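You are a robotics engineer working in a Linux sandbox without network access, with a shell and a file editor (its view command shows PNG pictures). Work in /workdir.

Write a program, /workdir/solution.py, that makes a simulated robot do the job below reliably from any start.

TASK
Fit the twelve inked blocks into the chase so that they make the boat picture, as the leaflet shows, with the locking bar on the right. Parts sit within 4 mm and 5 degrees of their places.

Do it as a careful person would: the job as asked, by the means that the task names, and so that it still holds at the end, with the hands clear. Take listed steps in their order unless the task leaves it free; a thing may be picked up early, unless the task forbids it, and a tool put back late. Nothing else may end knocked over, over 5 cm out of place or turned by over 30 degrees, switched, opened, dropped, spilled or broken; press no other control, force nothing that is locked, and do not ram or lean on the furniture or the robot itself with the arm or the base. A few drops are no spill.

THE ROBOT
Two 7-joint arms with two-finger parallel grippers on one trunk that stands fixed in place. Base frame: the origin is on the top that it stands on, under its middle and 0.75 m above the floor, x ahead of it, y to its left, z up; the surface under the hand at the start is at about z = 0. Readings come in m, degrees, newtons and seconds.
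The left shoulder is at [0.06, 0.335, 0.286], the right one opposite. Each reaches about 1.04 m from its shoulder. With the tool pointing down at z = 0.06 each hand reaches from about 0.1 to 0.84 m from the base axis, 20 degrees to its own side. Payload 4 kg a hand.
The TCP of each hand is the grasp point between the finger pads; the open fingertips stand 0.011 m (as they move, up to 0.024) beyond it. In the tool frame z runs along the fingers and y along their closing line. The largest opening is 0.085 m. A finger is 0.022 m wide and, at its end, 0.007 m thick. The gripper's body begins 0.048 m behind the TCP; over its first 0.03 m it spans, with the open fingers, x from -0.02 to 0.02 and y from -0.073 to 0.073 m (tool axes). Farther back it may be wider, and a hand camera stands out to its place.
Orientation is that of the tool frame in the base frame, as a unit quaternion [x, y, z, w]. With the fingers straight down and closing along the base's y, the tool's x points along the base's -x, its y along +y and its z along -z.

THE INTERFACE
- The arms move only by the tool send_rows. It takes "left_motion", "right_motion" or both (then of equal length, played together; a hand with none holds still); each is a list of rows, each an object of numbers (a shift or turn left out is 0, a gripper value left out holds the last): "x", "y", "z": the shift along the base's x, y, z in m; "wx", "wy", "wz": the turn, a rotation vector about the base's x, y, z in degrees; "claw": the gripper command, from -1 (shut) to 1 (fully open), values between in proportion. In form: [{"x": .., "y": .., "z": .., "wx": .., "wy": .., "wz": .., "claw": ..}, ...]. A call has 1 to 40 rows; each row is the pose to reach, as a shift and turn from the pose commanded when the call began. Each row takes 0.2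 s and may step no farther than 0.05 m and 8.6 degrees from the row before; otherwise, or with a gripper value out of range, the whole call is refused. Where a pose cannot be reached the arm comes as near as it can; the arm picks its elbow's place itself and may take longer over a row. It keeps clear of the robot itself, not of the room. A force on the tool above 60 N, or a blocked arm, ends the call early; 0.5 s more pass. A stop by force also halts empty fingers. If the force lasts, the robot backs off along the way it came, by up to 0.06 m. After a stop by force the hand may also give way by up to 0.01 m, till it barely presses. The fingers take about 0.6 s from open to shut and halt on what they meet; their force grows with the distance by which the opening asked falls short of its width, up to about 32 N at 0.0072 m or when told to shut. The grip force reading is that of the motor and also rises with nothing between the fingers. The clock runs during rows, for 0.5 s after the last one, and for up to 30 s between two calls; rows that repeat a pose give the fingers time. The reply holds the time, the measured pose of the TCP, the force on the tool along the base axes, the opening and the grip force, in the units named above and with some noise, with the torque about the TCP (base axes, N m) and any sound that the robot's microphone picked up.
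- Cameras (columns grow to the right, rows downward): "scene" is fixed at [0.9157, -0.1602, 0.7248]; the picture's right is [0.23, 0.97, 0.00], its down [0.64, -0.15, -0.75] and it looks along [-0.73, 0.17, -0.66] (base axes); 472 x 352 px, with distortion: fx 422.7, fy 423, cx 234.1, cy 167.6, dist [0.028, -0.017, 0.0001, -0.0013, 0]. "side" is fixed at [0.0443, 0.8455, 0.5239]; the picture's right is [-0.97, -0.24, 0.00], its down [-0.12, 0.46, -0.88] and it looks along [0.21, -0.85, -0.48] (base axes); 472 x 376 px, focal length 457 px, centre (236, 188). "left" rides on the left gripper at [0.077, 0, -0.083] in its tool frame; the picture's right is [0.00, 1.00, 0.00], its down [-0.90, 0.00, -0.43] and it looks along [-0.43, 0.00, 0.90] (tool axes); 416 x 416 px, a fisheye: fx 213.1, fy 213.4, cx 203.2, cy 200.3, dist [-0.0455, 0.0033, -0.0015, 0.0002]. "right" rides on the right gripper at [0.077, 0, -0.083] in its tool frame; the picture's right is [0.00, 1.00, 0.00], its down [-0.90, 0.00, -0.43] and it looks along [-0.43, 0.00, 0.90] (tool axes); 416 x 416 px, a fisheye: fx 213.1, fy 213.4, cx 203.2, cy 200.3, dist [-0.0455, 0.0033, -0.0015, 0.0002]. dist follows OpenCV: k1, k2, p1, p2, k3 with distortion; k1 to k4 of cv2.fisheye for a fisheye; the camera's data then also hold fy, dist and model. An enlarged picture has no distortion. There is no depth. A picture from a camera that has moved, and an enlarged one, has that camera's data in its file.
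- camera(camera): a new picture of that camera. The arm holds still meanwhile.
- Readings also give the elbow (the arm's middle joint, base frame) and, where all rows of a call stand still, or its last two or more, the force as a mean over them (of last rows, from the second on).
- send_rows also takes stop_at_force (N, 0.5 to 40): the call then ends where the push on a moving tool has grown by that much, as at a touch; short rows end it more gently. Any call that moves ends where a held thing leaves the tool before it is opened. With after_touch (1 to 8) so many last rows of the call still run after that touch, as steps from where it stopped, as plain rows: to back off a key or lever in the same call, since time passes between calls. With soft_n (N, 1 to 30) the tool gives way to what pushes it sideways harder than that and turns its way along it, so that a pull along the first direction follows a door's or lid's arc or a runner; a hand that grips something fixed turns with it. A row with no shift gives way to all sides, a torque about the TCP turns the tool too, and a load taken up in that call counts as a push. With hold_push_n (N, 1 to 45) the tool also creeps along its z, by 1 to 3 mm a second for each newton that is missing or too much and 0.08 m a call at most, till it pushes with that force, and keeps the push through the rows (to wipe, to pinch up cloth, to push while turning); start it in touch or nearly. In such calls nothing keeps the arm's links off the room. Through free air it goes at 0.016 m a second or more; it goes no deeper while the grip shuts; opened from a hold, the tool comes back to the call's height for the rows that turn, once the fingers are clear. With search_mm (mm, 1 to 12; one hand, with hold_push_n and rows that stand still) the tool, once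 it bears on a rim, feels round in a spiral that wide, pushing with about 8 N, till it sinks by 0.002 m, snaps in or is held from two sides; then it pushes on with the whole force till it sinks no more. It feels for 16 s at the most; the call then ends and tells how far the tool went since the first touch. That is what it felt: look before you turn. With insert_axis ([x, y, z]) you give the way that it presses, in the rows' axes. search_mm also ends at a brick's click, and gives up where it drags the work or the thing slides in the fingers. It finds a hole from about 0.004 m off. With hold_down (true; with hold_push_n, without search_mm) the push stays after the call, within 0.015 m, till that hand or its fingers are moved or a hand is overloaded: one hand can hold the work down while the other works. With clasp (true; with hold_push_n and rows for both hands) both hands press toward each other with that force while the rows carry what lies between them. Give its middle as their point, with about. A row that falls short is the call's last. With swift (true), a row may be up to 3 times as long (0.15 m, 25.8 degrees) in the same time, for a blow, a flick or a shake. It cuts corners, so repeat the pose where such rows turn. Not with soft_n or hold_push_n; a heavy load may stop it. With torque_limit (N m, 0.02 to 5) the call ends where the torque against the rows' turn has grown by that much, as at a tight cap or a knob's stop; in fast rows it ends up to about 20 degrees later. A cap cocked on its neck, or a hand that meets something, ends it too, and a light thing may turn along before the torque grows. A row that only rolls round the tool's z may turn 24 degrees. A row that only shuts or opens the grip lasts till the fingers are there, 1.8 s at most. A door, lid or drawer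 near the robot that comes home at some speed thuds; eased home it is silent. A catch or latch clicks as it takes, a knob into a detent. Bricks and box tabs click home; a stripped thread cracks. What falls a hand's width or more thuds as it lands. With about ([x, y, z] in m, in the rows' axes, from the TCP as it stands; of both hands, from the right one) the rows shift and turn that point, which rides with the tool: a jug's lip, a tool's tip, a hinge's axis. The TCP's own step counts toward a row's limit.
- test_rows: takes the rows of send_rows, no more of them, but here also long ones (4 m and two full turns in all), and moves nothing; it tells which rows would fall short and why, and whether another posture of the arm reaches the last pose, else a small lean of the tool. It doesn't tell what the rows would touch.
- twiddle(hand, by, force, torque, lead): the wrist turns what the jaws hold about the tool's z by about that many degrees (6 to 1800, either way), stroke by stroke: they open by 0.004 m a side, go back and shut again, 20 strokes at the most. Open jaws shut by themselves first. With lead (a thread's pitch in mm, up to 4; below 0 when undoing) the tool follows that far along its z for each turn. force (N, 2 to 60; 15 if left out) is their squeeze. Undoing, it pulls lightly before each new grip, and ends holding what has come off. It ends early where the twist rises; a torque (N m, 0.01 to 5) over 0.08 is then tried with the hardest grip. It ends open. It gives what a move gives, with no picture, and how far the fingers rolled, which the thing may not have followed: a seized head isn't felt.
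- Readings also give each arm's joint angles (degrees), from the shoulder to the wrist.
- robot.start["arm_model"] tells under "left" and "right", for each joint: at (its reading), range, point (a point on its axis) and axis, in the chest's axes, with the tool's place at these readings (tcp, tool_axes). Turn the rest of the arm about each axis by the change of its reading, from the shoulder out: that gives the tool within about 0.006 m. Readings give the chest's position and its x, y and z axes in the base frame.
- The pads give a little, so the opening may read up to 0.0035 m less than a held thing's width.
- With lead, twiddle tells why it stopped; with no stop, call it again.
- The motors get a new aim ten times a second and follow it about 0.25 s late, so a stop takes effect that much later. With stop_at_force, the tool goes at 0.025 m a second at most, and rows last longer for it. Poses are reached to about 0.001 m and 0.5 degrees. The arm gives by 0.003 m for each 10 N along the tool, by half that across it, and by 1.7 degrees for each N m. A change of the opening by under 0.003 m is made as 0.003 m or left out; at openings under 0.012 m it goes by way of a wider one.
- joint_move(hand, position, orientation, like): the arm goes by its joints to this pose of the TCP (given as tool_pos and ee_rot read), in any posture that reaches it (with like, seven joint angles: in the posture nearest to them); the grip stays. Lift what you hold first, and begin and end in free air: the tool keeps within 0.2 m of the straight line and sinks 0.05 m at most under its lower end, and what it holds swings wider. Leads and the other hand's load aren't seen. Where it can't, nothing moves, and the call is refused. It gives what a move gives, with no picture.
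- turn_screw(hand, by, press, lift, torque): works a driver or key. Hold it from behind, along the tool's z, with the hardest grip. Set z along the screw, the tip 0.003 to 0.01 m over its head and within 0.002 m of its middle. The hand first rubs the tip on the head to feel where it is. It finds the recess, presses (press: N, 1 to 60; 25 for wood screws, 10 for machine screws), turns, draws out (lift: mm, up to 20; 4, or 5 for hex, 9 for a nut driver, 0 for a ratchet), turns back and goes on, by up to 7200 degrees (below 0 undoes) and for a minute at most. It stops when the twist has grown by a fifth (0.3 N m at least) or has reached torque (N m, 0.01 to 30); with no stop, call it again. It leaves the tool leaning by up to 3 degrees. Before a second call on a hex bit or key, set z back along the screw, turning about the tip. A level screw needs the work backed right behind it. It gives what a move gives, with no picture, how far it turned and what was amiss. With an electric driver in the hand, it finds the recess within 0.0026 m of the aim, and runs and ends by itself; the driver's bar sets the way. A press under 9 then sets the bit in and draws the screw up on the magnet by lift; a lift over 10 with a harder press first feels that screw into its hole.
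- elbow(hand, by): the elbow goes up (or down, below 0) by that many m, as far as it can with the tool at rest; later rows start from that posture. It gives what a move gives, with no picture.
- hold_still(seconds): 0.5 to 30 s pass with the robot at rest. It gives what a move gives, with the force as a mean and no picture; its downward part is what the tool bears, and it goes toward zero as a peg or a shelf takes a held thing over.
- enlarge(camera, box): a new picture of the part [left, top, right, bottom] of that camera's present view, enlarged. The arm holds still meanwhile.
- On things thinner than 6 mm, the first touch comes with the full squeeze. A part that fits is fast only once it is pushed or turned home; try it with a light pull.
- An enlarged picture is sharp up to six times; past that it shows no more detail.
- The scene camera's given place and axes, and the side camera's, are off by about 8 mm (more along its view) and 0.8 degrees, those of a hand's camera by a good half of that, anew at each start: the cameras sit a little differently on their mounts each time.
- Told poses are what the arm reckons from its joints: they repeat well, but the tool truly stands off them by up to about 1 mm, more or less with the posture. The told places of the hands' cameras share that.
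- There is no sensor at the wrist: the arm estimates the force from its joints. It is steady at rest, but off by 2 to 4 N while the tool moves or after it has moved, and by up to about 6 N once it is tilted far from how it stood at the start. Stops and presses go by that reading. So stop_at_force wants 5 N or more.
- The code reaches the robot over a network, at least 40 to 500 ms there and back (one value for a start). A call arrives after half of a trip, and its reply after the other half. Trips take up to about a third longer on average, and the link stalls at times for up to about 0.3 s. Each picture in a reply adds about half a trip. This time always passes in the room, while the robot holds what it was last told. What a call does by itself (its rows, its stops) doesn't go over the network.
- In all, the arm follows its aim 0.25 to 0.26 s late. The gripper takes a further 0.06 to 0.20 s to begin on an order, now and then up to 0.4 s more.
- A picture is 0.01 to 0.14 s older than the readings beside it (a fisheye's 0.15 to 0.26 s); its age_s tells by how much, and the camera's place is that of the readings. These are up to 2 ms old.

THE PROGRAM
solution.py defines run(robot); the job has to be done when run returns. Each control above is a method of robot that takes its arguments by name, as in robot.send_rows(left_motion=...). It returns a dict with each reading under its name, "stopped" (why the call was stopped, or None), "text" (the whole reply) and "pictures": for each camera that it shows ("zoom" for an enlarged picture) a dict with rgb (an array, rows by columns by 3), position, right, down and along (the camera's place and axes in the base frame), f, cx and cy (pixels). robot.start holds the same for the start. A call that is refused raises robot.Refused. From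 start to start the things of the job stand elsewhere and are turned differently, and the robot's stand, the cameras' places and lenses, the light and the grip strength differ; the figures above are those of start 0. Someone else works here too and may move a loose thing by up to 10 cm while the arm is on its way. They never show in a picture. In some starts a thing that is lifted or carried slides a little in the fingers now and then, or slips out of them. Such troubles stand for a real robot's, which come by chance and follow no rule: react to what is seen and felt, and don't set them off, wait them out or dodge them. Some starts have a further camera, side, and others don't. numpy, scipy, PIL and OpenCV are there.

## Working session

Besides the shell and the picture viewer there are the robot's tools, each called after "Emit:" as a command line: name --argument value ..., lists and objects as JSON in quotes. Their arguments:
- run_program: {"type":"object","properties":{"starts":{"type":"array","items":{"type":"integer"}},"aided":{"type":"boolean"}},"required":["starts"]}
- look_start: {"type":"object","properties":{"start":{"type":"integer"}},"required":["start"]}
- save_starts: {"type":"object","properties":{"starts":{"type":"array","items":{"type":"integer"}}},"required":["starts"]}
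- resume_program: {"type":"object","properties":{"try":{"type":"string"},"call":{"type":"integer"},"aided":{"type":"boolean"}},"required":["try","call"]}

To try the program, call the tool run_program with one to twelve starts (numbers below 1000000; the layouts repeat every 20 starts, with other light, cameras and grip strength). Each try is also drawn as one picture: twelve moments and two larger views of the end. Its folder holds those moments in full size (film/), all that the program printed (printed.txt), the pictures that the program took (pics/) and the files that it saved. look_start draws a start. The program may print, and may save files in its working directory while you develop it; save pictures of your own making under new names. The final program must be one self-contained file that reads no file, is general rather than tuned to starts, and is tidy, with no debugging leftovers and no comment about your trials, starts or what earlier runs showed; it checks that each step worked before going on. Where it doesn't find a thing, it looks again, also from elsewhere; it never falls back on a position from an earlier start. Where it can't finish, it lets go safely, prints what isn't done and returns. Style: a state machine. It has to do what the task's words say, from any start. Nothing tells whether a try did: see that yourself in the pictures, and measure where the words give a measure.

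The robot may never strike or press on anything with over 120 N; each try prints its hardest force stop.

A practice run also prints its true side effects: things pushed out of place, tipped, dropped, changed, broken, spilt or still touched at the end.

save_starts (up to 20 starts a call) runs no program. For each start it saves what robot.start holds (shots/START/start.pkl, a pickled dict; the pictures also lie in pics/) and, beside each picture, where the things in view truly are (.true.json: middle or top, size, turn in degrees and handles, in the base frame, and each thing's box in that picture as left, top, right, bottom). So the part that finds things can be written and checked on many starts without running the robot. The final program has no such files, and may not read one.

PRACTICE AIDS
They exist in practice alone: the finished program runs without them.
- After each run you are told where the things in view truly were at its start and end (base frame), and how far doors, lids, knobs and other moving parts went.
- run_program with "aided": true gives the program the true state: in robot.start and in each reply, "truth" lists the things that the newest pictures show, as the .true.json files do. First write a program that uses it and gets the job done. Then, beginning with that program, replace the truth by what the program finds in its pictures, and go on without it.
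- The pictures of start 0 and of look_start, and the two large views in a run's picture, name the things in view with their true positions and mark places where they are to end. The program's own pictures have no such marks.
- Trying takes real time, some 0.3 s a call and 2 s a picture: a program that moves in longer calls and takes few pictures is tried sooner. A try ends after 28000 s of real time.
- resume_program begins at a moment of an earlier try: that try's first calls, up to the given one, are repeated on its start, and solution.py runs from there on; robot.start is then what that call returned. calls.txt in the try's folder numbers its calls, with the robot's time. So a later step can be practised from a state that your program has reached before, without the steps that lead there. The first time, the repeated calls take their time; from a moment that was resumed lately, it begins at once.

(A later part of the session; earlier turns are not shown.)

View /workdir/v/a.png

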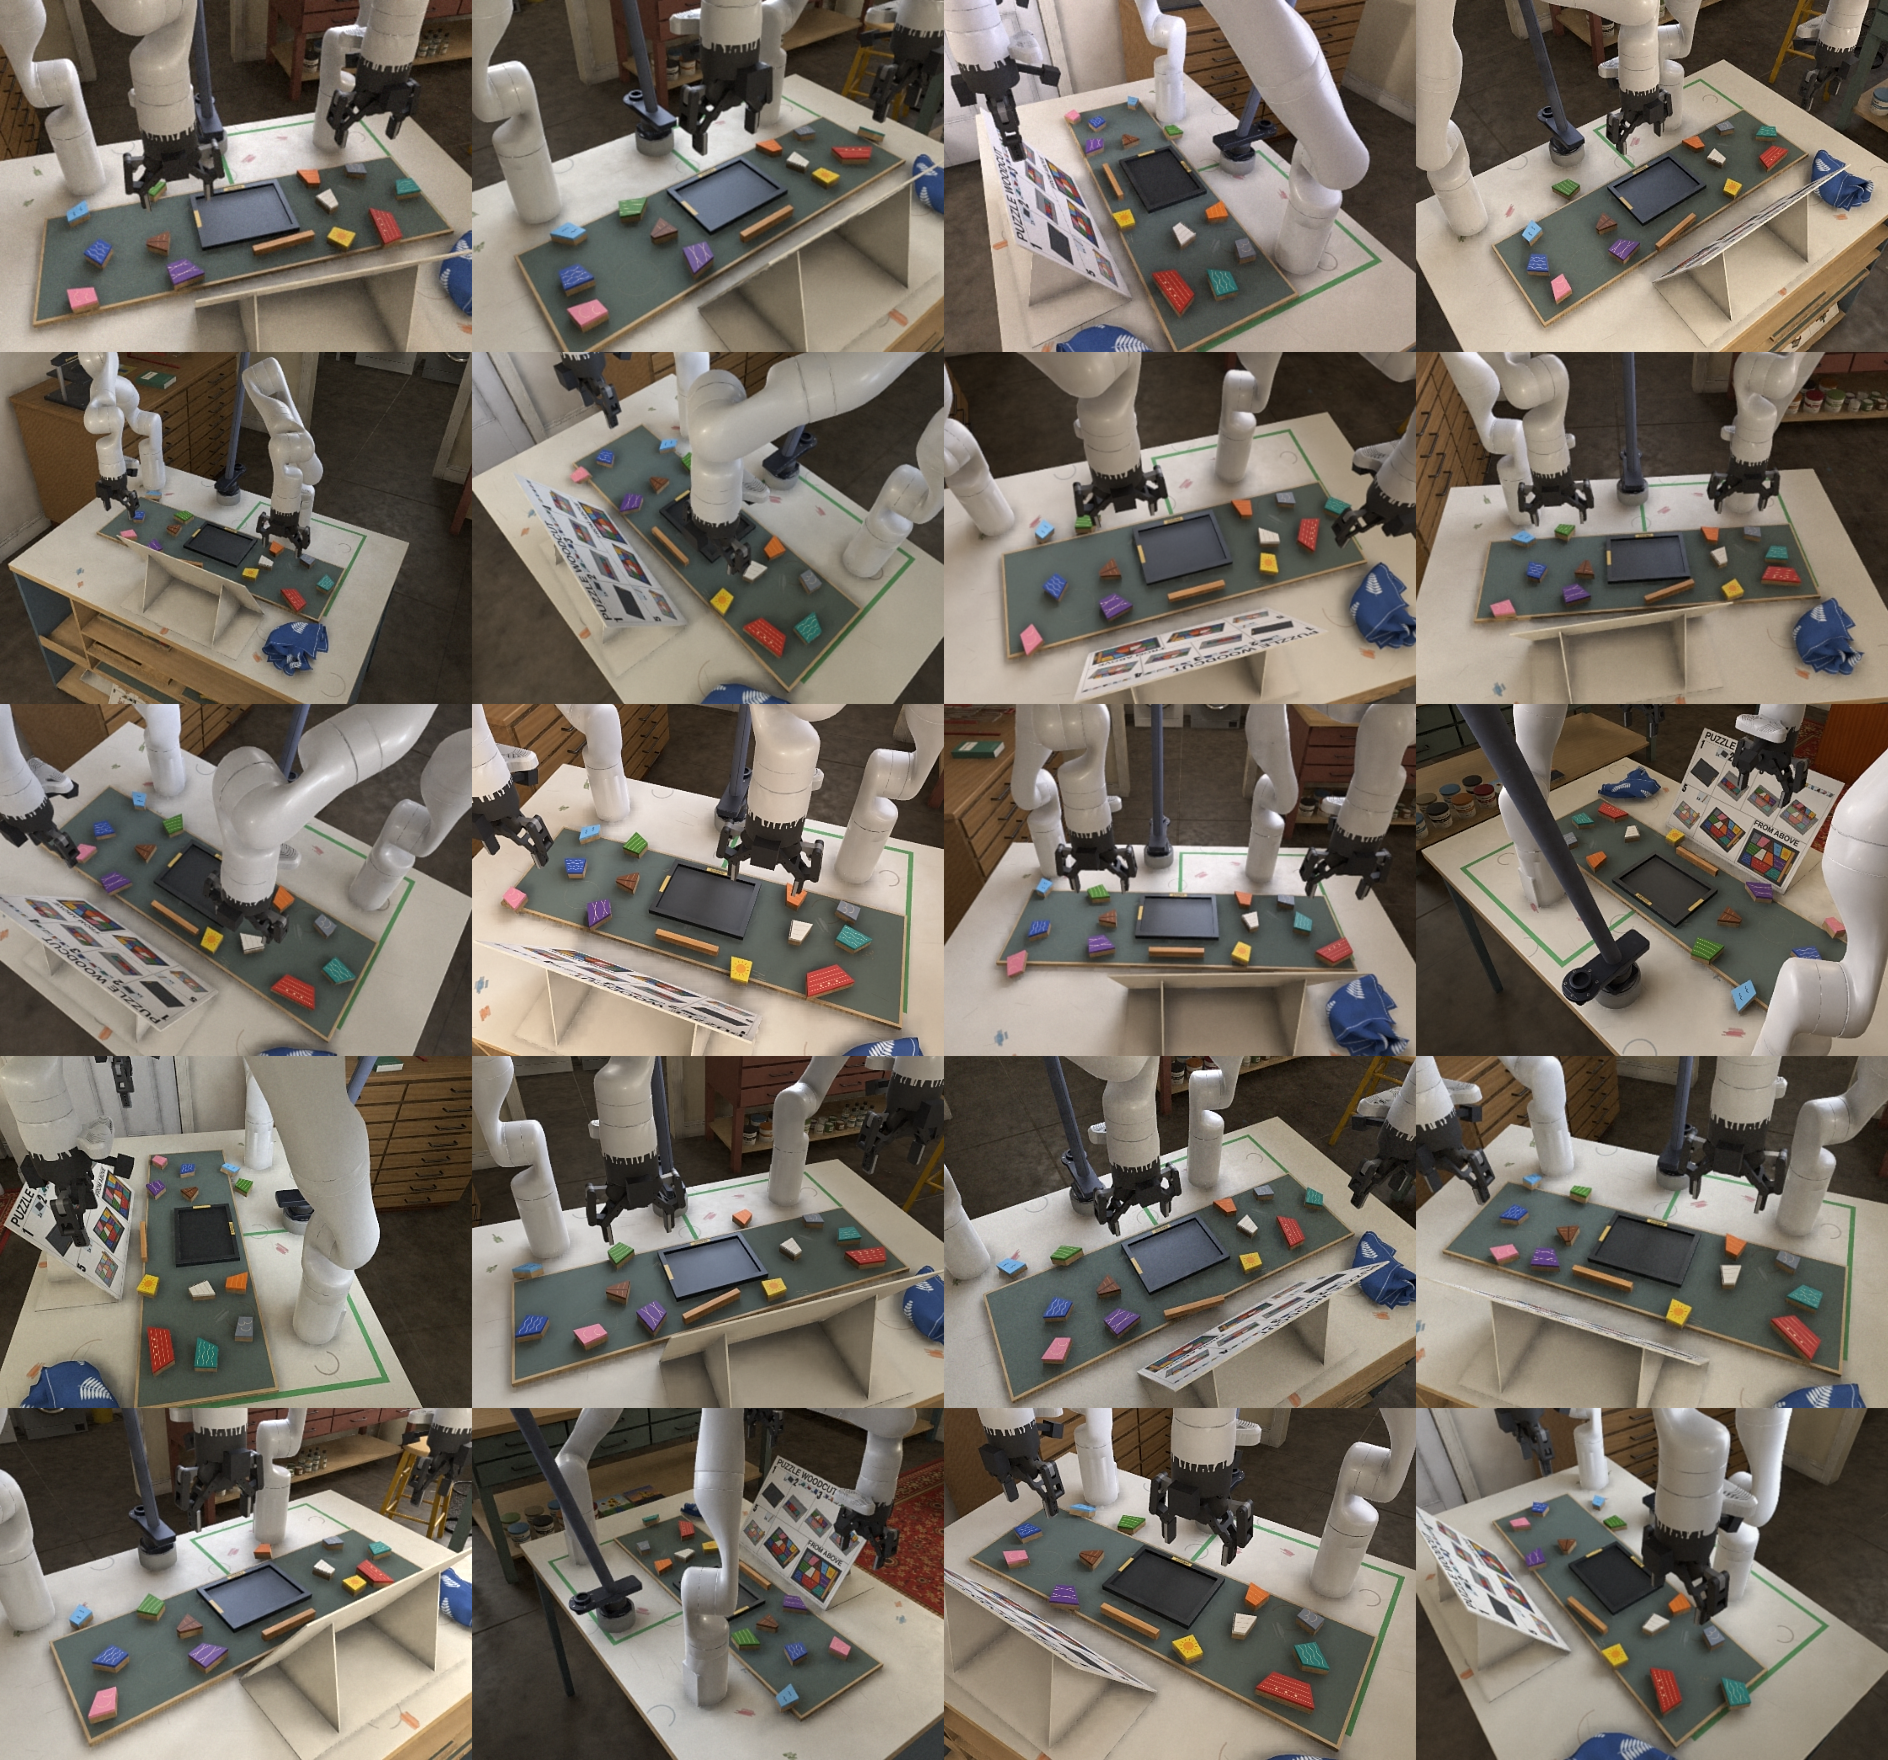

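```bash
cd /workdir; cat > lib0.py <<'EOF'
import numpy as np, pickle
from scipy.spatial.transform import Rotation as Rot
DOWN = Rot.from_quat([0,1,0,0])
def ori(yaw, pitch=0):
    return Rot.from_euler('z',yaw,degrees=True)*Rot.from_euler('y',pitch,degrees=True)*DOWN
class Arm:
    def __init__(s, robot, side):
        s.r=robot; s.side=side
        s.p=np.array(robot.start[side+'_tool_pos']); s.R=Rot.from_quat(robot.start[side+'_ee_rot'])
    def go(s,p,R=None,claw=None,step=0.04,**kw):
        p=np.array(p,float); R=s.R if R is None else R
        d=p-s.p; w=(R*s.R.inv()).as_rotvec(degrees=True)
        n=int(max(1,np.ceil(np.linalg.norm(d)/step),np.ceil(np.linalg.norm(w)/8)))
        rows=[]
        for i in range(1,n+1):
            f=i/n; row=dict(zip(('x','y','z','wx','wy','wz'),map(float,[*(d*f),*(w*f)])))
            if claw is not None: row['claw']=claw
            rows.append(row)
        rows+= [rows[-1]]*2
        o=s.r.send_rows(**{s.side+'_motion':rows},**kw)
        s.p=p; s.R=R
        return o
EOF
cat lib0.py > solution.py; cat >> solution.py <<'EOF'
def run(robot):
    L=Arm(robot,'left'); R=Arm(robot,'right')
    T={t['name']:t for t in robot.start['truth']} if isinstance(robot.start['truth'],list) else robot.start['truth']
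    print(type(robot.start['truth']))
    out={}
    o=L.go([0.33,0.35,0.3])
    print(o.keys()); print(o['text']); print({k:list(v.keys()) for k,v in o.get('pictures',{}).items()})
    o=R.go([0.40,0.05,0.2],ori(0,-15))
    print(o['text'])
    o=robot.camera(camera='right'); out['leaf']=o
    print(o['text'])
    for i,b in enumerate([[60,20,200,160],[140,20,280,160],[220,20,360,160],[60,130,200,270],[140,130,280,270],[220,130,360,270]]):
        o=robot.enlarge(camera='right',box=b); out['z%d'%i]=o
    print(o['text']); print({a:(b.shape if a=='rgb' else b) for a,b in o['pictures']['zoom'].items()})
    o=R.go([0.35,0.02,0.16],ori(0))
    o=robot.camera(camera='right'); out['chase']=o
    o=robot.enlarge(camera='right',box=[50,0,350,220]); out['chasez']=o
    print({a:(b.shape if a=='rgb' else b) for a,b in o['pictures']['zoom'].items()})
    pickle.dump(out,open('out.pkl','wb'))
EOF
```

```text
(no output)
```

Emit:
run_program --starts '[0]' --aided true

```text
start 0: the program ran to its end; ended at 10 s after 12 calls; force stops 0; side effects: none; picture: runs/002_start0/film.png
truly, at the start (base frame, m): hull block middle [0.402, 0.31, 0.023], turned 170.0 degrees; sea block middle [0.318, -0.294, 0.023], turned 42.0 degrees; wake block middle [0.304, 0.413, 0.023], turned 89.0 degrees; dawn sky block middle [0.414, -0.329, 0.023], turned -166.0 degrees; headland block middle [0.153, -0.174, 0.019], turned -35.0 degrees; jib block middle [0.298, 0.225, 0.023], turned -70.0 degrees; locking bar middle [0.386, 0.081, 0.022], turned -176.0 degrees; sail block middle [0.213, 0.204, 0.023], turned -105.0 degrees; hill block middle [0.406, -0.132, 0.023], turned -80.0 degrees; cloud block middle [0.217, 0.33, 0.023], turned -10.0 degrees; topsail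 block middle [0.321, -0.178, 0.023], turned 168.0 degrees; sun block middle [0.405, 0.203, 0.023], turned -49.0 degrees; gull block middle [0.187, -0.344, 0.023], turned 11.0 degrees; woodcut leaflet middle [0.58, 0.077, 0.133], turned -93.0 degrees; woodcut board middle [0.305, 0.02, 0.006], turned -90.0 degrees; printing chase middle [0.275, 0.02, 0.019], turned -90.0 degrees
truly, at the end (base frame, m): hull block middle [0.402, 0.31, 0.023], turned 170.0 degrees; sea block middle [0.318, -0.294, 0.023], turned 42.0 degrees; wake block middle [0.304, 0.413, 0.023], turned 89.0 degrees; dawn sky block middle [0.414, -0.329, 0.023], turned -166.0 degrees; headland block middle [0.153, -0.174, 0.019], turned -35.0 degrees; jib block middle [0.298, 0.225, 0.023], turned -70.0 degrees; locking bar middle [0.386, 0.081, 0.022], turned -176.0 degrees; sail block middle [0.213, 0.204, 0.023], turned -105.0 degrees; hill block middle [0.406, -0.132, 0.023], turned -80.0 degrees; cloud block middle [0.217, 0.33, 0.023], turned -10.0 degrees; topsail block middle [0.321, -0.178, 0.023], turned 168.0 degrees; sun block middle [0.405, 0.203, 0.023], turned -49.0 degrees; gull block middle [0.187, -0.344, 0.023], turned 11.0 degrees; woodcut board middle [0.305, 0.02, 0.006], turned -90.0 degrees; printing chase middle [0.275, 0.02, 0.019], turned -90.0 degrees; woodcut leaflet middle [0.58, 0.077, 0.133], turned -93.0 degrees
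rot', 'right_ft_force', 'right_mean force', 'right_wrist_torque', 'right_finger_gap', 'right_grasp_force', 'right_joint angles', 'right_elbow', "left joints allow a turn about the tool's z of", 'chest position', 'chest axes', 'truth', 'pictures'])
t: 4.2
left_tool_pos: [0.3296, 0.3502, 0.2997]
left_ee_rot: [0.0, 1.0, 0.0, 0.0]
left_ft_force: [1.4, 1.9, -0.7]
left_mean force: [1.01, 1.69, -0.16]
left_wrist_torque: [-0.41, 0.15, 0.27]
left_finger_gap: 0.0853
left_grasp_force: 0.1
left_joint angles: [-76.8, 35.1, -111.4, 110.3, 32.5, 85.0, 138.0]
left_elbow: [0.0999, 0.564, 0.633]
right_tool_pos: [0.4411, -0.1296, 0.2662]
right_ee_rot: [0.0, 1.0, 0.0, 0.0]
right_ft_force: [-0.1, 0.0, 0.0]
right_mean force: [-0.05, 0.07, -0.06]
right_wrist_torque: [0.02, -0.02, 0.01]
right_finger_gap: 0.0853
right_grasp_force: 0.0
right_joint angles: [2.2, 22.9, -36.4, 90.5, 14.1, 71.3, 139.0]
right_elbow: [0.22, -0.33, 0.6751]
left joints allow a turn about the tool's z of: [70.0, -360.0]
chest position: [-0.0001, 0.0, 0.2857]
chest axes: [[1.0, 0.0, 0.0], [0.0, 1.0, 0.0], [0.0, 0.0, 1.0]]
{}
t: 6.3
left_tool_pos: [0.3298, 0.35, 0.2997]
left_ee_rot: [0.0, 1.0, 0.0, 0.0]
left_ft_force: [1.2, 1.8, -0.9]
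left_mean force: [1.3, 1.65, -0.78]
left_wrist_torque: [-0.38, 0.11, 0.26]
left_finger_gap: 0.0853
left_grasp_force: 0.0
left_joint angles: [-76.7, 35.1, -111.3, 110.3, 32.5, 85.0, 137.9]
left_elbow: [0.101, 0.564, 0.634]
right_tool_pos: [0.3996, 0.051, 0.2]
right_ee_rot: [0.0, 0.991, -0.001, 0.132]
right_ft_force: [0.2, -0.4, 1.3]
right_mean force: [0.44, -0.24, 1.08]
right_wrist_torque: [0.09, 0.18, 0.14]
right_finger_gap: 0.0853
right_grasp_force: 0.2
right_joint angles: [35.8, 30.6, -30.2, 93.1, 34.1, 57.2, 100.2]
right_elbow: [0.2348, -0.2111, 0.6502]
right joints allow a turn about the tool's z of: [360.0, -90.0]
chest position: [-0.0001, 0.0, 0.2857]
chest axes: [[1.0, 0.0, 0.0], [0.0, 1.0, 0.0], [0.0, 0.0, 1.0]]
taken
2.12 times; it has an f, cx and cy of its own
{'position': array([0.3038, 0.0505, 0.26  ]), 'right': array([ 9.0e-04,  1.0e+00, -2.3e-03]), 'down': array([0.759 , 0.0008, 0.6511]), 'along': array([ 0.6511, -0.0024, -0.759 ]), 'f': 451.3, 'cx': -35.9, 'cy': 208.8, 'age_s': 0.243, 'rgb': (416, 416, 3)}
{'position': array([0.2729, 0.0206, 0.2427]), 'right': array([ 0.0014,  1.    , -0.0033]), 'down': array([9.021e-01, 1.000e-04, 4.317e-01]), 'along': array([ 0.4317, -0.0036, -0.902 ]), 'f': 97.0, 'cx': 207.8, 'cy': 207.8, 'age_s': 0.245, 'rgb': (416, 416, 3)}
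```

```bash
cd /workdir; ls runs/002_start0 runs/002_start0/pics; cat runs/002_start0/calls.txt | cut -c1-200; python3 -c "
import cv2,numpy as np,pickle
o=pickle.load(open('runs/002_start0/out.pkl','rb'))
g=lambda k:list(o[k]['pictures'].values())[0]['rgb'][:,:,::-1]
W=np.vstack([np.hstack([g('z0'),g('z1'),g('z2')]),np.hstack([g('z3'),g('z4'),g('z5')]),np.hstack([g('leaf'),g('chase'),g('chasez')])])
cv2.imwrite('v/a.png',W)
"
```

```text
runs/002_start0:
calls.txt
film
film.png
out.pkl
pics
printed.txt
solution.py

runs/002_start0/pics:
000_left.json
000_left.png
000_right.json
000_right.png
000_scene.json
000_scene.png
000_side.json
000_side.png
004_right.json
004_right.png
005_zoom.json
005_zoom.png
006_zoom.json
006_zoom.png
007_zoom.json
007_zoom.png
008_zoom.json
008_zoom.png
009_zoom.json
009_zoom.png
010_zoom.json
010_zoom.png
012_right.json
012_right.png
013_zoom.json
013_zoom.png
1 4.2 s send_rows
2 6.3 s send_rows
3 6.4 s camera
4 6.7 s enlarge
5 7.0 s enlarge
6 7.3 s enlarge
7 7.6 s enlarge
8 7.8 s enlarge
9 8.1 s enlarge
10 9.7 s send_rows
11 9.8 s camera
12 10.1 s enlarge
```

View /workdir/v/a.png

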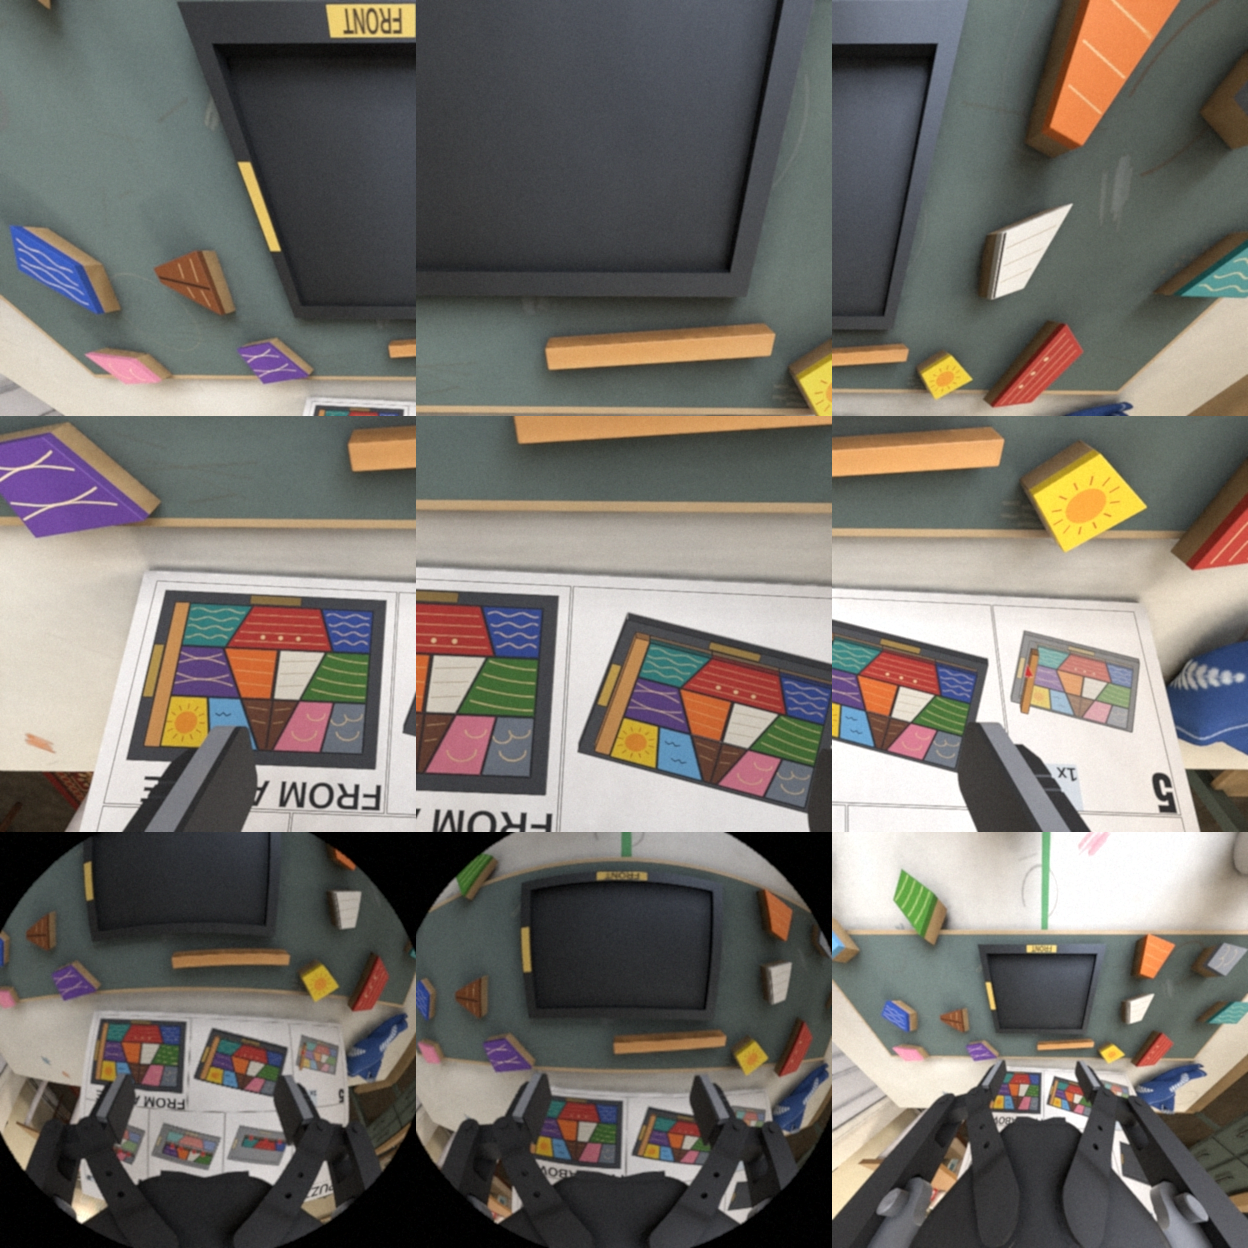

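```bash
cd /workdir; cat >> lib0.py <<'EOF'
def cam_pose(p,R,pic0,p0,R0):
    A=np.array([pic0['right'],pic0['down'],pic0['along']]).T
    off=R0.inv().apply(pic0['position']-p0); At=R0.inv().as_matrix()@A
    return p+R.apply(off), R.as_matrix()@At
def fish(pic0,C,A,P):
    q=(np.atleast_2d(P)-C)@A
    r=np.hypot(q[:,0],q[:,1]); th=np.arctan2(r,q[:,2]); k=pic0['dist']
    d=th*(1+k[0]*th**2+k[1]*th**4+k[2]*th**6+k[3]*th**8)/np.maximum(r,1e-9)
    return np.c_[pic0['f']*q[:,0]*d+pic0['cx'],pic0['fy']*q[:,1]*d+pic0['cy']]
def zoom(arm,P,rad):
    st=arm.r.start; pic0=st['pictures'][arm.side]
    C,A=cam_pose(arm.p,arm.R,pic0,np.array(st[arm.side+'_tool_pos']),Rot.from_quat(st[arm.side+'_ee_rot']))
    a=np.linspace(0,2*np.pi,16); uv=fish(pic0,C,A,np.array(P)+rad*np.c_[np.cos(a),np.sin(a),0*a])
    lo=np.clip(uv.min(0),0,415); hi=np.clip(uv.max(0),0,415)
    return arm.r.enlarge(camera=arm.side,box=[int(lo[0]),int(lo[1]),int(hi[0])+1,int(hi[1])+1])
EOF
cat lib0.py > solution.py; cat >> solution.py <<'EOF'
def run(robot):
    L=Arm(robot,'left'); R=Arm(robot,'right')
    T={t['name']:t for t in robot.start['truth']}
    out=[]
    def rec(tag,arm,o):
        o.pop('truth',None); out.append((tag,arm.side,o))
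    L.go([0.33,0.4,0.3])
    lc=np.array(T['woodcut leaflet']['centre'])
    R.go([0.40,lc[1],0.25],ori(0,-15))
    R.go([0.40,lc[1],0.30],ori(0,-55))
    rec('leafall',R,robot.camera(camera='right'))
    for dy in (0.13,0,-0.13):
        for dz,dx in ((0.06,0.54),(0.2,0.62)):
            rec('leaf',R,zoom(R,[dx,lc[1]+dy,dz],0.085))
    ch=np.array(T['printing chase']['centre'])
    def survey(A,names):
        for n in names:
            c=np.array(T[n]['centre']); c[2]=0.034
            rad=0.085 if n=='locking bar' else 0.065 if n.startswith('hull') else 0.046
            for yaw,dx,z in ((0,0.06,0.10),(0,0.0,0.09)):
                if c[0]<0.25 and abs(c[1])>0.25: dx+=0.06
                if c[0]>0.38: dx-=0.02
                o=A.go(c+[dx,0,z],ori(yaw))
                if o['stopped'] or np.linalg.norm(o[A.side+'_tool_pos']-A.p)>0.003:
                    print(n,o['stopped'],o[A.side+'_tool_pos'],A.p,o['text'][:300]); A.p=np.array(o[A.side+'_tool_pos']); A.R=Rot.from_quat(o[A.side+'_ee_rot'])
                rec(n,A,zoom(A,c,rad))
    def chase(A):
        for yaw,d,z in ((0,0.05,0.2),(90,0.05,0.2),(45,0.03,0.16),(-45,0.03,0.16),(-90,0.05,0.2),(0,0.0,0.28)):
            Rr=ori(yaw)
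            if yaw==-45: A.go(A.p,ori(0))
            o=A.go(ch+[d*np.cos(np.radians(yaw)),d*np.sin(np.radians(yaw)),z],Rr)
            print(A.side,yaw,o['stopped'],o[A.side+'_tool_pos'],A.p.round(4),o[A.side+'_joint angles'])
            rec('chase',A,zoom(A,ch,0.135))
    R.go([0.35,lc[1],0.25],ori(0))
    chase(R)
    survey(R,['locking bar','hill block','topsail block','headland block','gull block','sea block','dawn sky block'])
    R.go([0.35,-0.35,0.3])
    chase(L)
    survey(L,['sun block','jib block','sail block','cloud block','wake block','hull block'])
    pickle.dump((robot.start,out),open('out.pkl','wb'))
EOF
```

```text
(no output)
```

Emit:
run_program --starts '[9]' --aided true

```text
start 9: the program ran to its end; ended at 132 s after 90 calls; force stops 0; side effects: none; picture: runs/003_start9/film.png
truly, at the start (base frame, m): hull block middle [0.399, 0.309, 0.023], turned -54.0 degrees; sea block middle [0.3, -0.309, 0.023], turned -71.0 degrees; wake block middle [0.289, 0.351, 0.023], turned -108.0 degrees; dawn sky block middle [0.429, -0.386, 0.023], turned -2.0 degrees; headland block middle [0.179, -0.197, 0.023], turned 171.0 degrees; jib block middle [0.306, 0.242, 0.023], turned -86.0 degrees; locking bar middle [0.405, 0.02, 0.022], turned 0.0 degrees; sail block middle [0.214, 0.204, 0.023], turned -105.0 degrees; hill block middle [0.403, -0.185, 0.023], turned -147.0 degrees; cloud block middle [0.217, 0.33, 0.023], turned -10.0 degrees; topsail block middle [0.299, -0.17, 0.023], turned -170.0 degrees; sun block middle [0.434, 0.142, 0.023], turned 93.0 degrees; gull block middle [0.185, -0.328, 0.023], turned -160.0 degrees; woodcut leaflet middle [0.592, -0.003, 0.133], turned -91.0 degrees; woodcut board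 middle [0.305, 0.02, 0.006], turned -90.0 degrees; printing chase middle [0.275, 0.02, 0.019], turned -90.0 degrees
truly, at the end (base frame, m): hull block middle [0.399, 0.309, 0.023], turned -54.0 degrees; sea block middle [0.3, -0.309, 0.023], turned -71.0 degrees; wake block middle [0.289, 0.351, 0.023], turned -108.0 degrees; dawn sky block middle [0.429, -0.386, 0.023], turned -2.0 degrees; headland block middle [0.179, -0.197, 0.023], turned 171.0 degrees; jib block middle [0.306, 0.242, 0.023], turned -86.0 degrees; locking bar middle [0.405, 0.02, 0.022], turned 0.0 degrees; sail block middle [0.214, 0.204, 0.023], turned -105.0 degrees; hill block middle [0.403, -0.185, 0.023], turned -147.0 degrees; cloud block middle [0.217, 0.33, 0.023], turned -10.0 degrees; topsail block middle [0.299, -0.17, 0.023], turned -170.0 degrees; sun block middle [0.434, 0.142, 0.023], turned 93.0 degrees; gull block middle [0.185, -0.328, 0.023], turned -160.0 degrees; napkin middle [0.562, 0.427, 0.018], its own corners [[0.598, 0.461, 0.001], [0.642, 0.378, 0.001], [0.567, 0.5, 0.001], [0.527, 0.52, 0.001]], 22% lying open; woodcut board middle [0.305, 0.02, 0.006], turned -90.0 degrees; printing chase middle [0.275, 0.02, 0.019], turned -90.0 degrees
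right 0 None [0.3247, 0.0206, 0.2194] [0.325 0.02  0.219] [18.1, 32.9, -54.5, 93.6, 28.3, 68.5, 101.0]
right 90 None [0.2754, 0.071, 0.2195] [0.275 0.07  0.219] [21.4, 45.5, -74.8, 90.5, 44.6, 79.0, 169.1]
right 45 None [0.2968, 0.042, 0.1795] [0.2962 0.0412 0.179 ] [19.5, 40.8, -62.9, 97.2, 39.0, 67.1, 132.1]
right -45 None [0.2959, -0.0009, 0.1795] [ 0.2962 -0.0012  0.179 ] [25.2, 27.2, -40.7, 104.4, 21.0, 56.2, 60.2]
right -90 None [0.2749, -0.0298, 0.2191] [ 0.275 -0.03   0.219] [28.4, 16.7, -32.5, 107.2, 10.4, 58.5, 24.9]
right 0 None [0.2754, 0.0204, 0.2995] [0.275 0.02  0.299] [19.9, 23.5, -55.7, 89.3, 19.6, 77.5, 102.3]
left 0 None [0.3251, 0.0203, 0.2185] [0.325 0.02  0.219] [10.2, 30.0, -58.1, 99.7, 27.7, 66.0, 103.5]
left 90 None [0.2748, 0.07, 0.2192] [0.275 0.07  0.219] [18.2, 13.7, -38.6, 111.9, 10.1, 57.8, 28.3]
left 45 None [0.2963, 0.0412, 0.1789] [0.2962 0.0412 0.179 ] [16.5, 24.7, -45.9, 110.0, 21.6, 54.3, 62.1]
left -45 None [0.2965, -0.0009, 0.1787] [ 0.2962 -0.0012  0.179 ] [11.9, 39.1, -67.4, 103.7, 39.7, 65.2, 132.0]
left -90 None [0.275, -0.0298, 0.2189] [ 0.275 -0.03   0.219] [13.7, 44.5, -80.4, 97.6, 45.1, 77.7, 167.6]
left 0 None [0.2747, 0.0203, 0.2988] [0.275 0.02  0.299] [7.3, 21.3, -65.5, 95.2, 19.8, 76.2, 104.0]
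```

```bash
cd /workdir; python3 -c "
import cv2,numpy as np,pickle
st,o=pickle.load(open('runs/003_start9/out.pkl','rb'))
g=lambda k:cv2.resize(list(o[k][2]['pictures'].values())[0]['rgb'][:,:,::-1],(416,416))
print([(i,t[0][:4],list(t[2]['pictures'].values())[0]['rgb'].shape[:2],round(list(t[2]['pictures'].values())[0]['f'])) for i,t in enumerate(o)])
W=np.vstack([np.hstack([g(5),g(3),g(1)]),np.hstack([g(6),g(4),g(2)])])[::-1,::-1]
cv2.imwrite('v/a.png',W)
ids=list(range(7,13))+list(range(13,27,2))+list(range(33,45,2))+[14]
ims=[cv2.resize(g(i),(312,312),interpolation=cv2.INTER_AREA) for i in ids]
cv2.imwrite('v/b.png',np.vstack([np.hstack(ims[r*5:r*5+5]) for r in range(4)]))
"
```

```text
[(0, 'leaf', (416, 416), 213), (1, 'leaf', (416, 416), 518), (2, 'leaf', (416, 416), 742), (3, 'leaf', (416, 416), 598), (4, 'leaf', (416, 416), 800), (5, 'leaf', (416, 416), 521), (6, 'leaf', (416, 416), 744), (7, 'chas', (416, 416), 308), (8, 'chas', (416, 416), 309), (9, 'chas', (416, 416), 268), (10, 'chas', (416, 416), 269), (11, 'chas', (416, 416), 309), (12, 'chas', (416, 416), 477), (13, 'lock', (416, 416), 358), (14, 'lock', (416, 416), 446), (15, 'hill', (416, 416), 747), (16, 'hill', (416, 416), 856), (17, 'tops', (416, 416), 693), (18, 'tops', (416, 416), 818), (19, 'head', (416, 416), 693), (20, 'head', (416, 416), 818), (21, 'gull', (416, 416), 490), (22, 'gull', (416, 416), 652), (23, 'sea ', (416, 416), 693), (24, 'sea ', (416, 416), 818), (25, 'dawn', (416, 416), 747), (26, 'dawn', (416, 416), 856), (27, 'chas', (416, 416), 308), (28, 'chas', (416, 416), 307), (29, 'chas', (416, 416), 270), (30, 'chas', (416, 416), 270), (31, 'chas', (416, 416), 309), (32, 'chas', (416, 416), 481), (33, 'sun ', (416, 416), 756), (34, 'sun ', (416, 416), 863), (35, 'jib ', (416, 416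), 695), (36, 'jib ', (416, 416), 820), (37, 'sail', (416, 416), 695), (38, 'sail', (416, 416), 820), (39, 'clou', (416, 416), 486), (40, 'clou', (416, 416), 654), (41, 'wake', (416, 416), 695), (42, 'wake', (416, 416), 820), (43, 'hull', (416, 416), 506), (44, 'hull', (416, 416), 601)]
```

View /workdir/v/a.png

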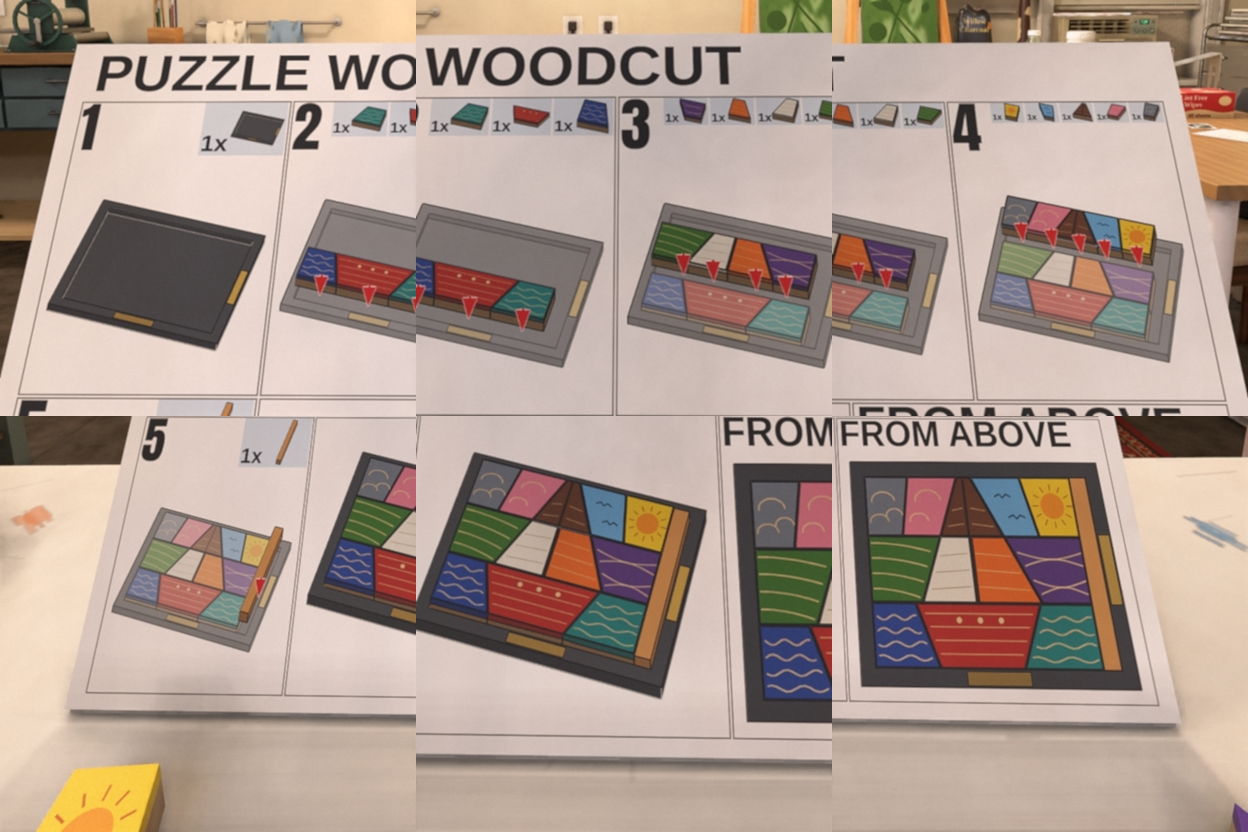

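View /workdir/v/b.png

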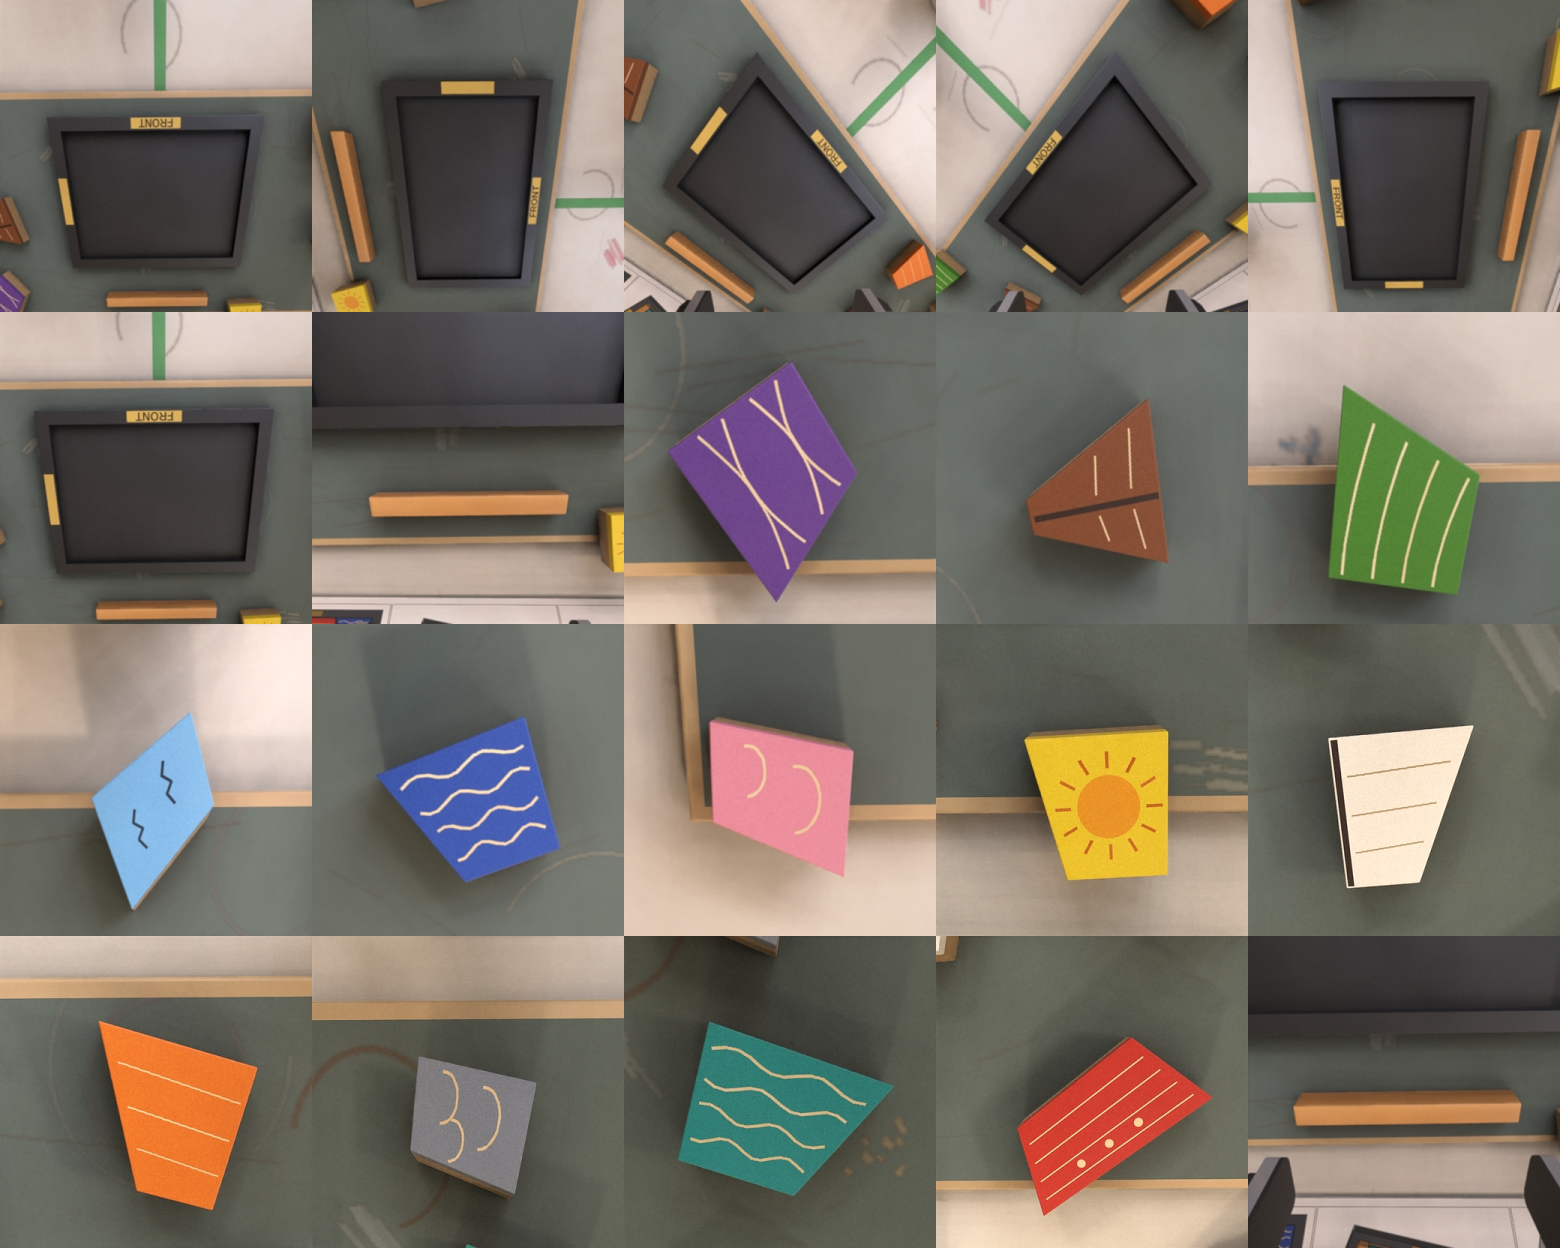

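```bash
cd /workdir; cat > t1.py <<'EOF'
import cv2,numpy as np,pickle
st,o=pickle.load(open('runs/003_start9/out.pkl','rb'))
def rect(p,c,z,half,res):
    A=np.array([p['right'],p['down'],p['along']]).T
    u=np.arange(-half[0],half[0],res); v=np.arange(-half[1],half[1],res)
    U,V=np.meshgrid(u,v)
    P=np.stack([c[0]-V,c[1]-U,0*U+z],-1)
    q=(P-p['position'])@A
    return cv2.remap(p['rgb'],(p['f']*q[...,0]/q[...,2]+p['cx']).astype('f4'),(p['f']*q[...,1]/q[...,2]+p['cy']).astype('f4'),cv2.INTER_CUBIC)[:,:,::-1]
ims=[rect(o[i][2]['pictures']['zoom'],(0.275,0.02),0.026,(0.125,0.1),0.0004) for i in (7,8,11,12)]
W=np.vstack([np.hstack(ims[:2]),np.hstack(ims[2:])])
cv2.imwrite('v/a.png',np.clip(W*1.9,0,255).astype('u1'))
EOF
python3 t1.py
```

```text
(no output)
```

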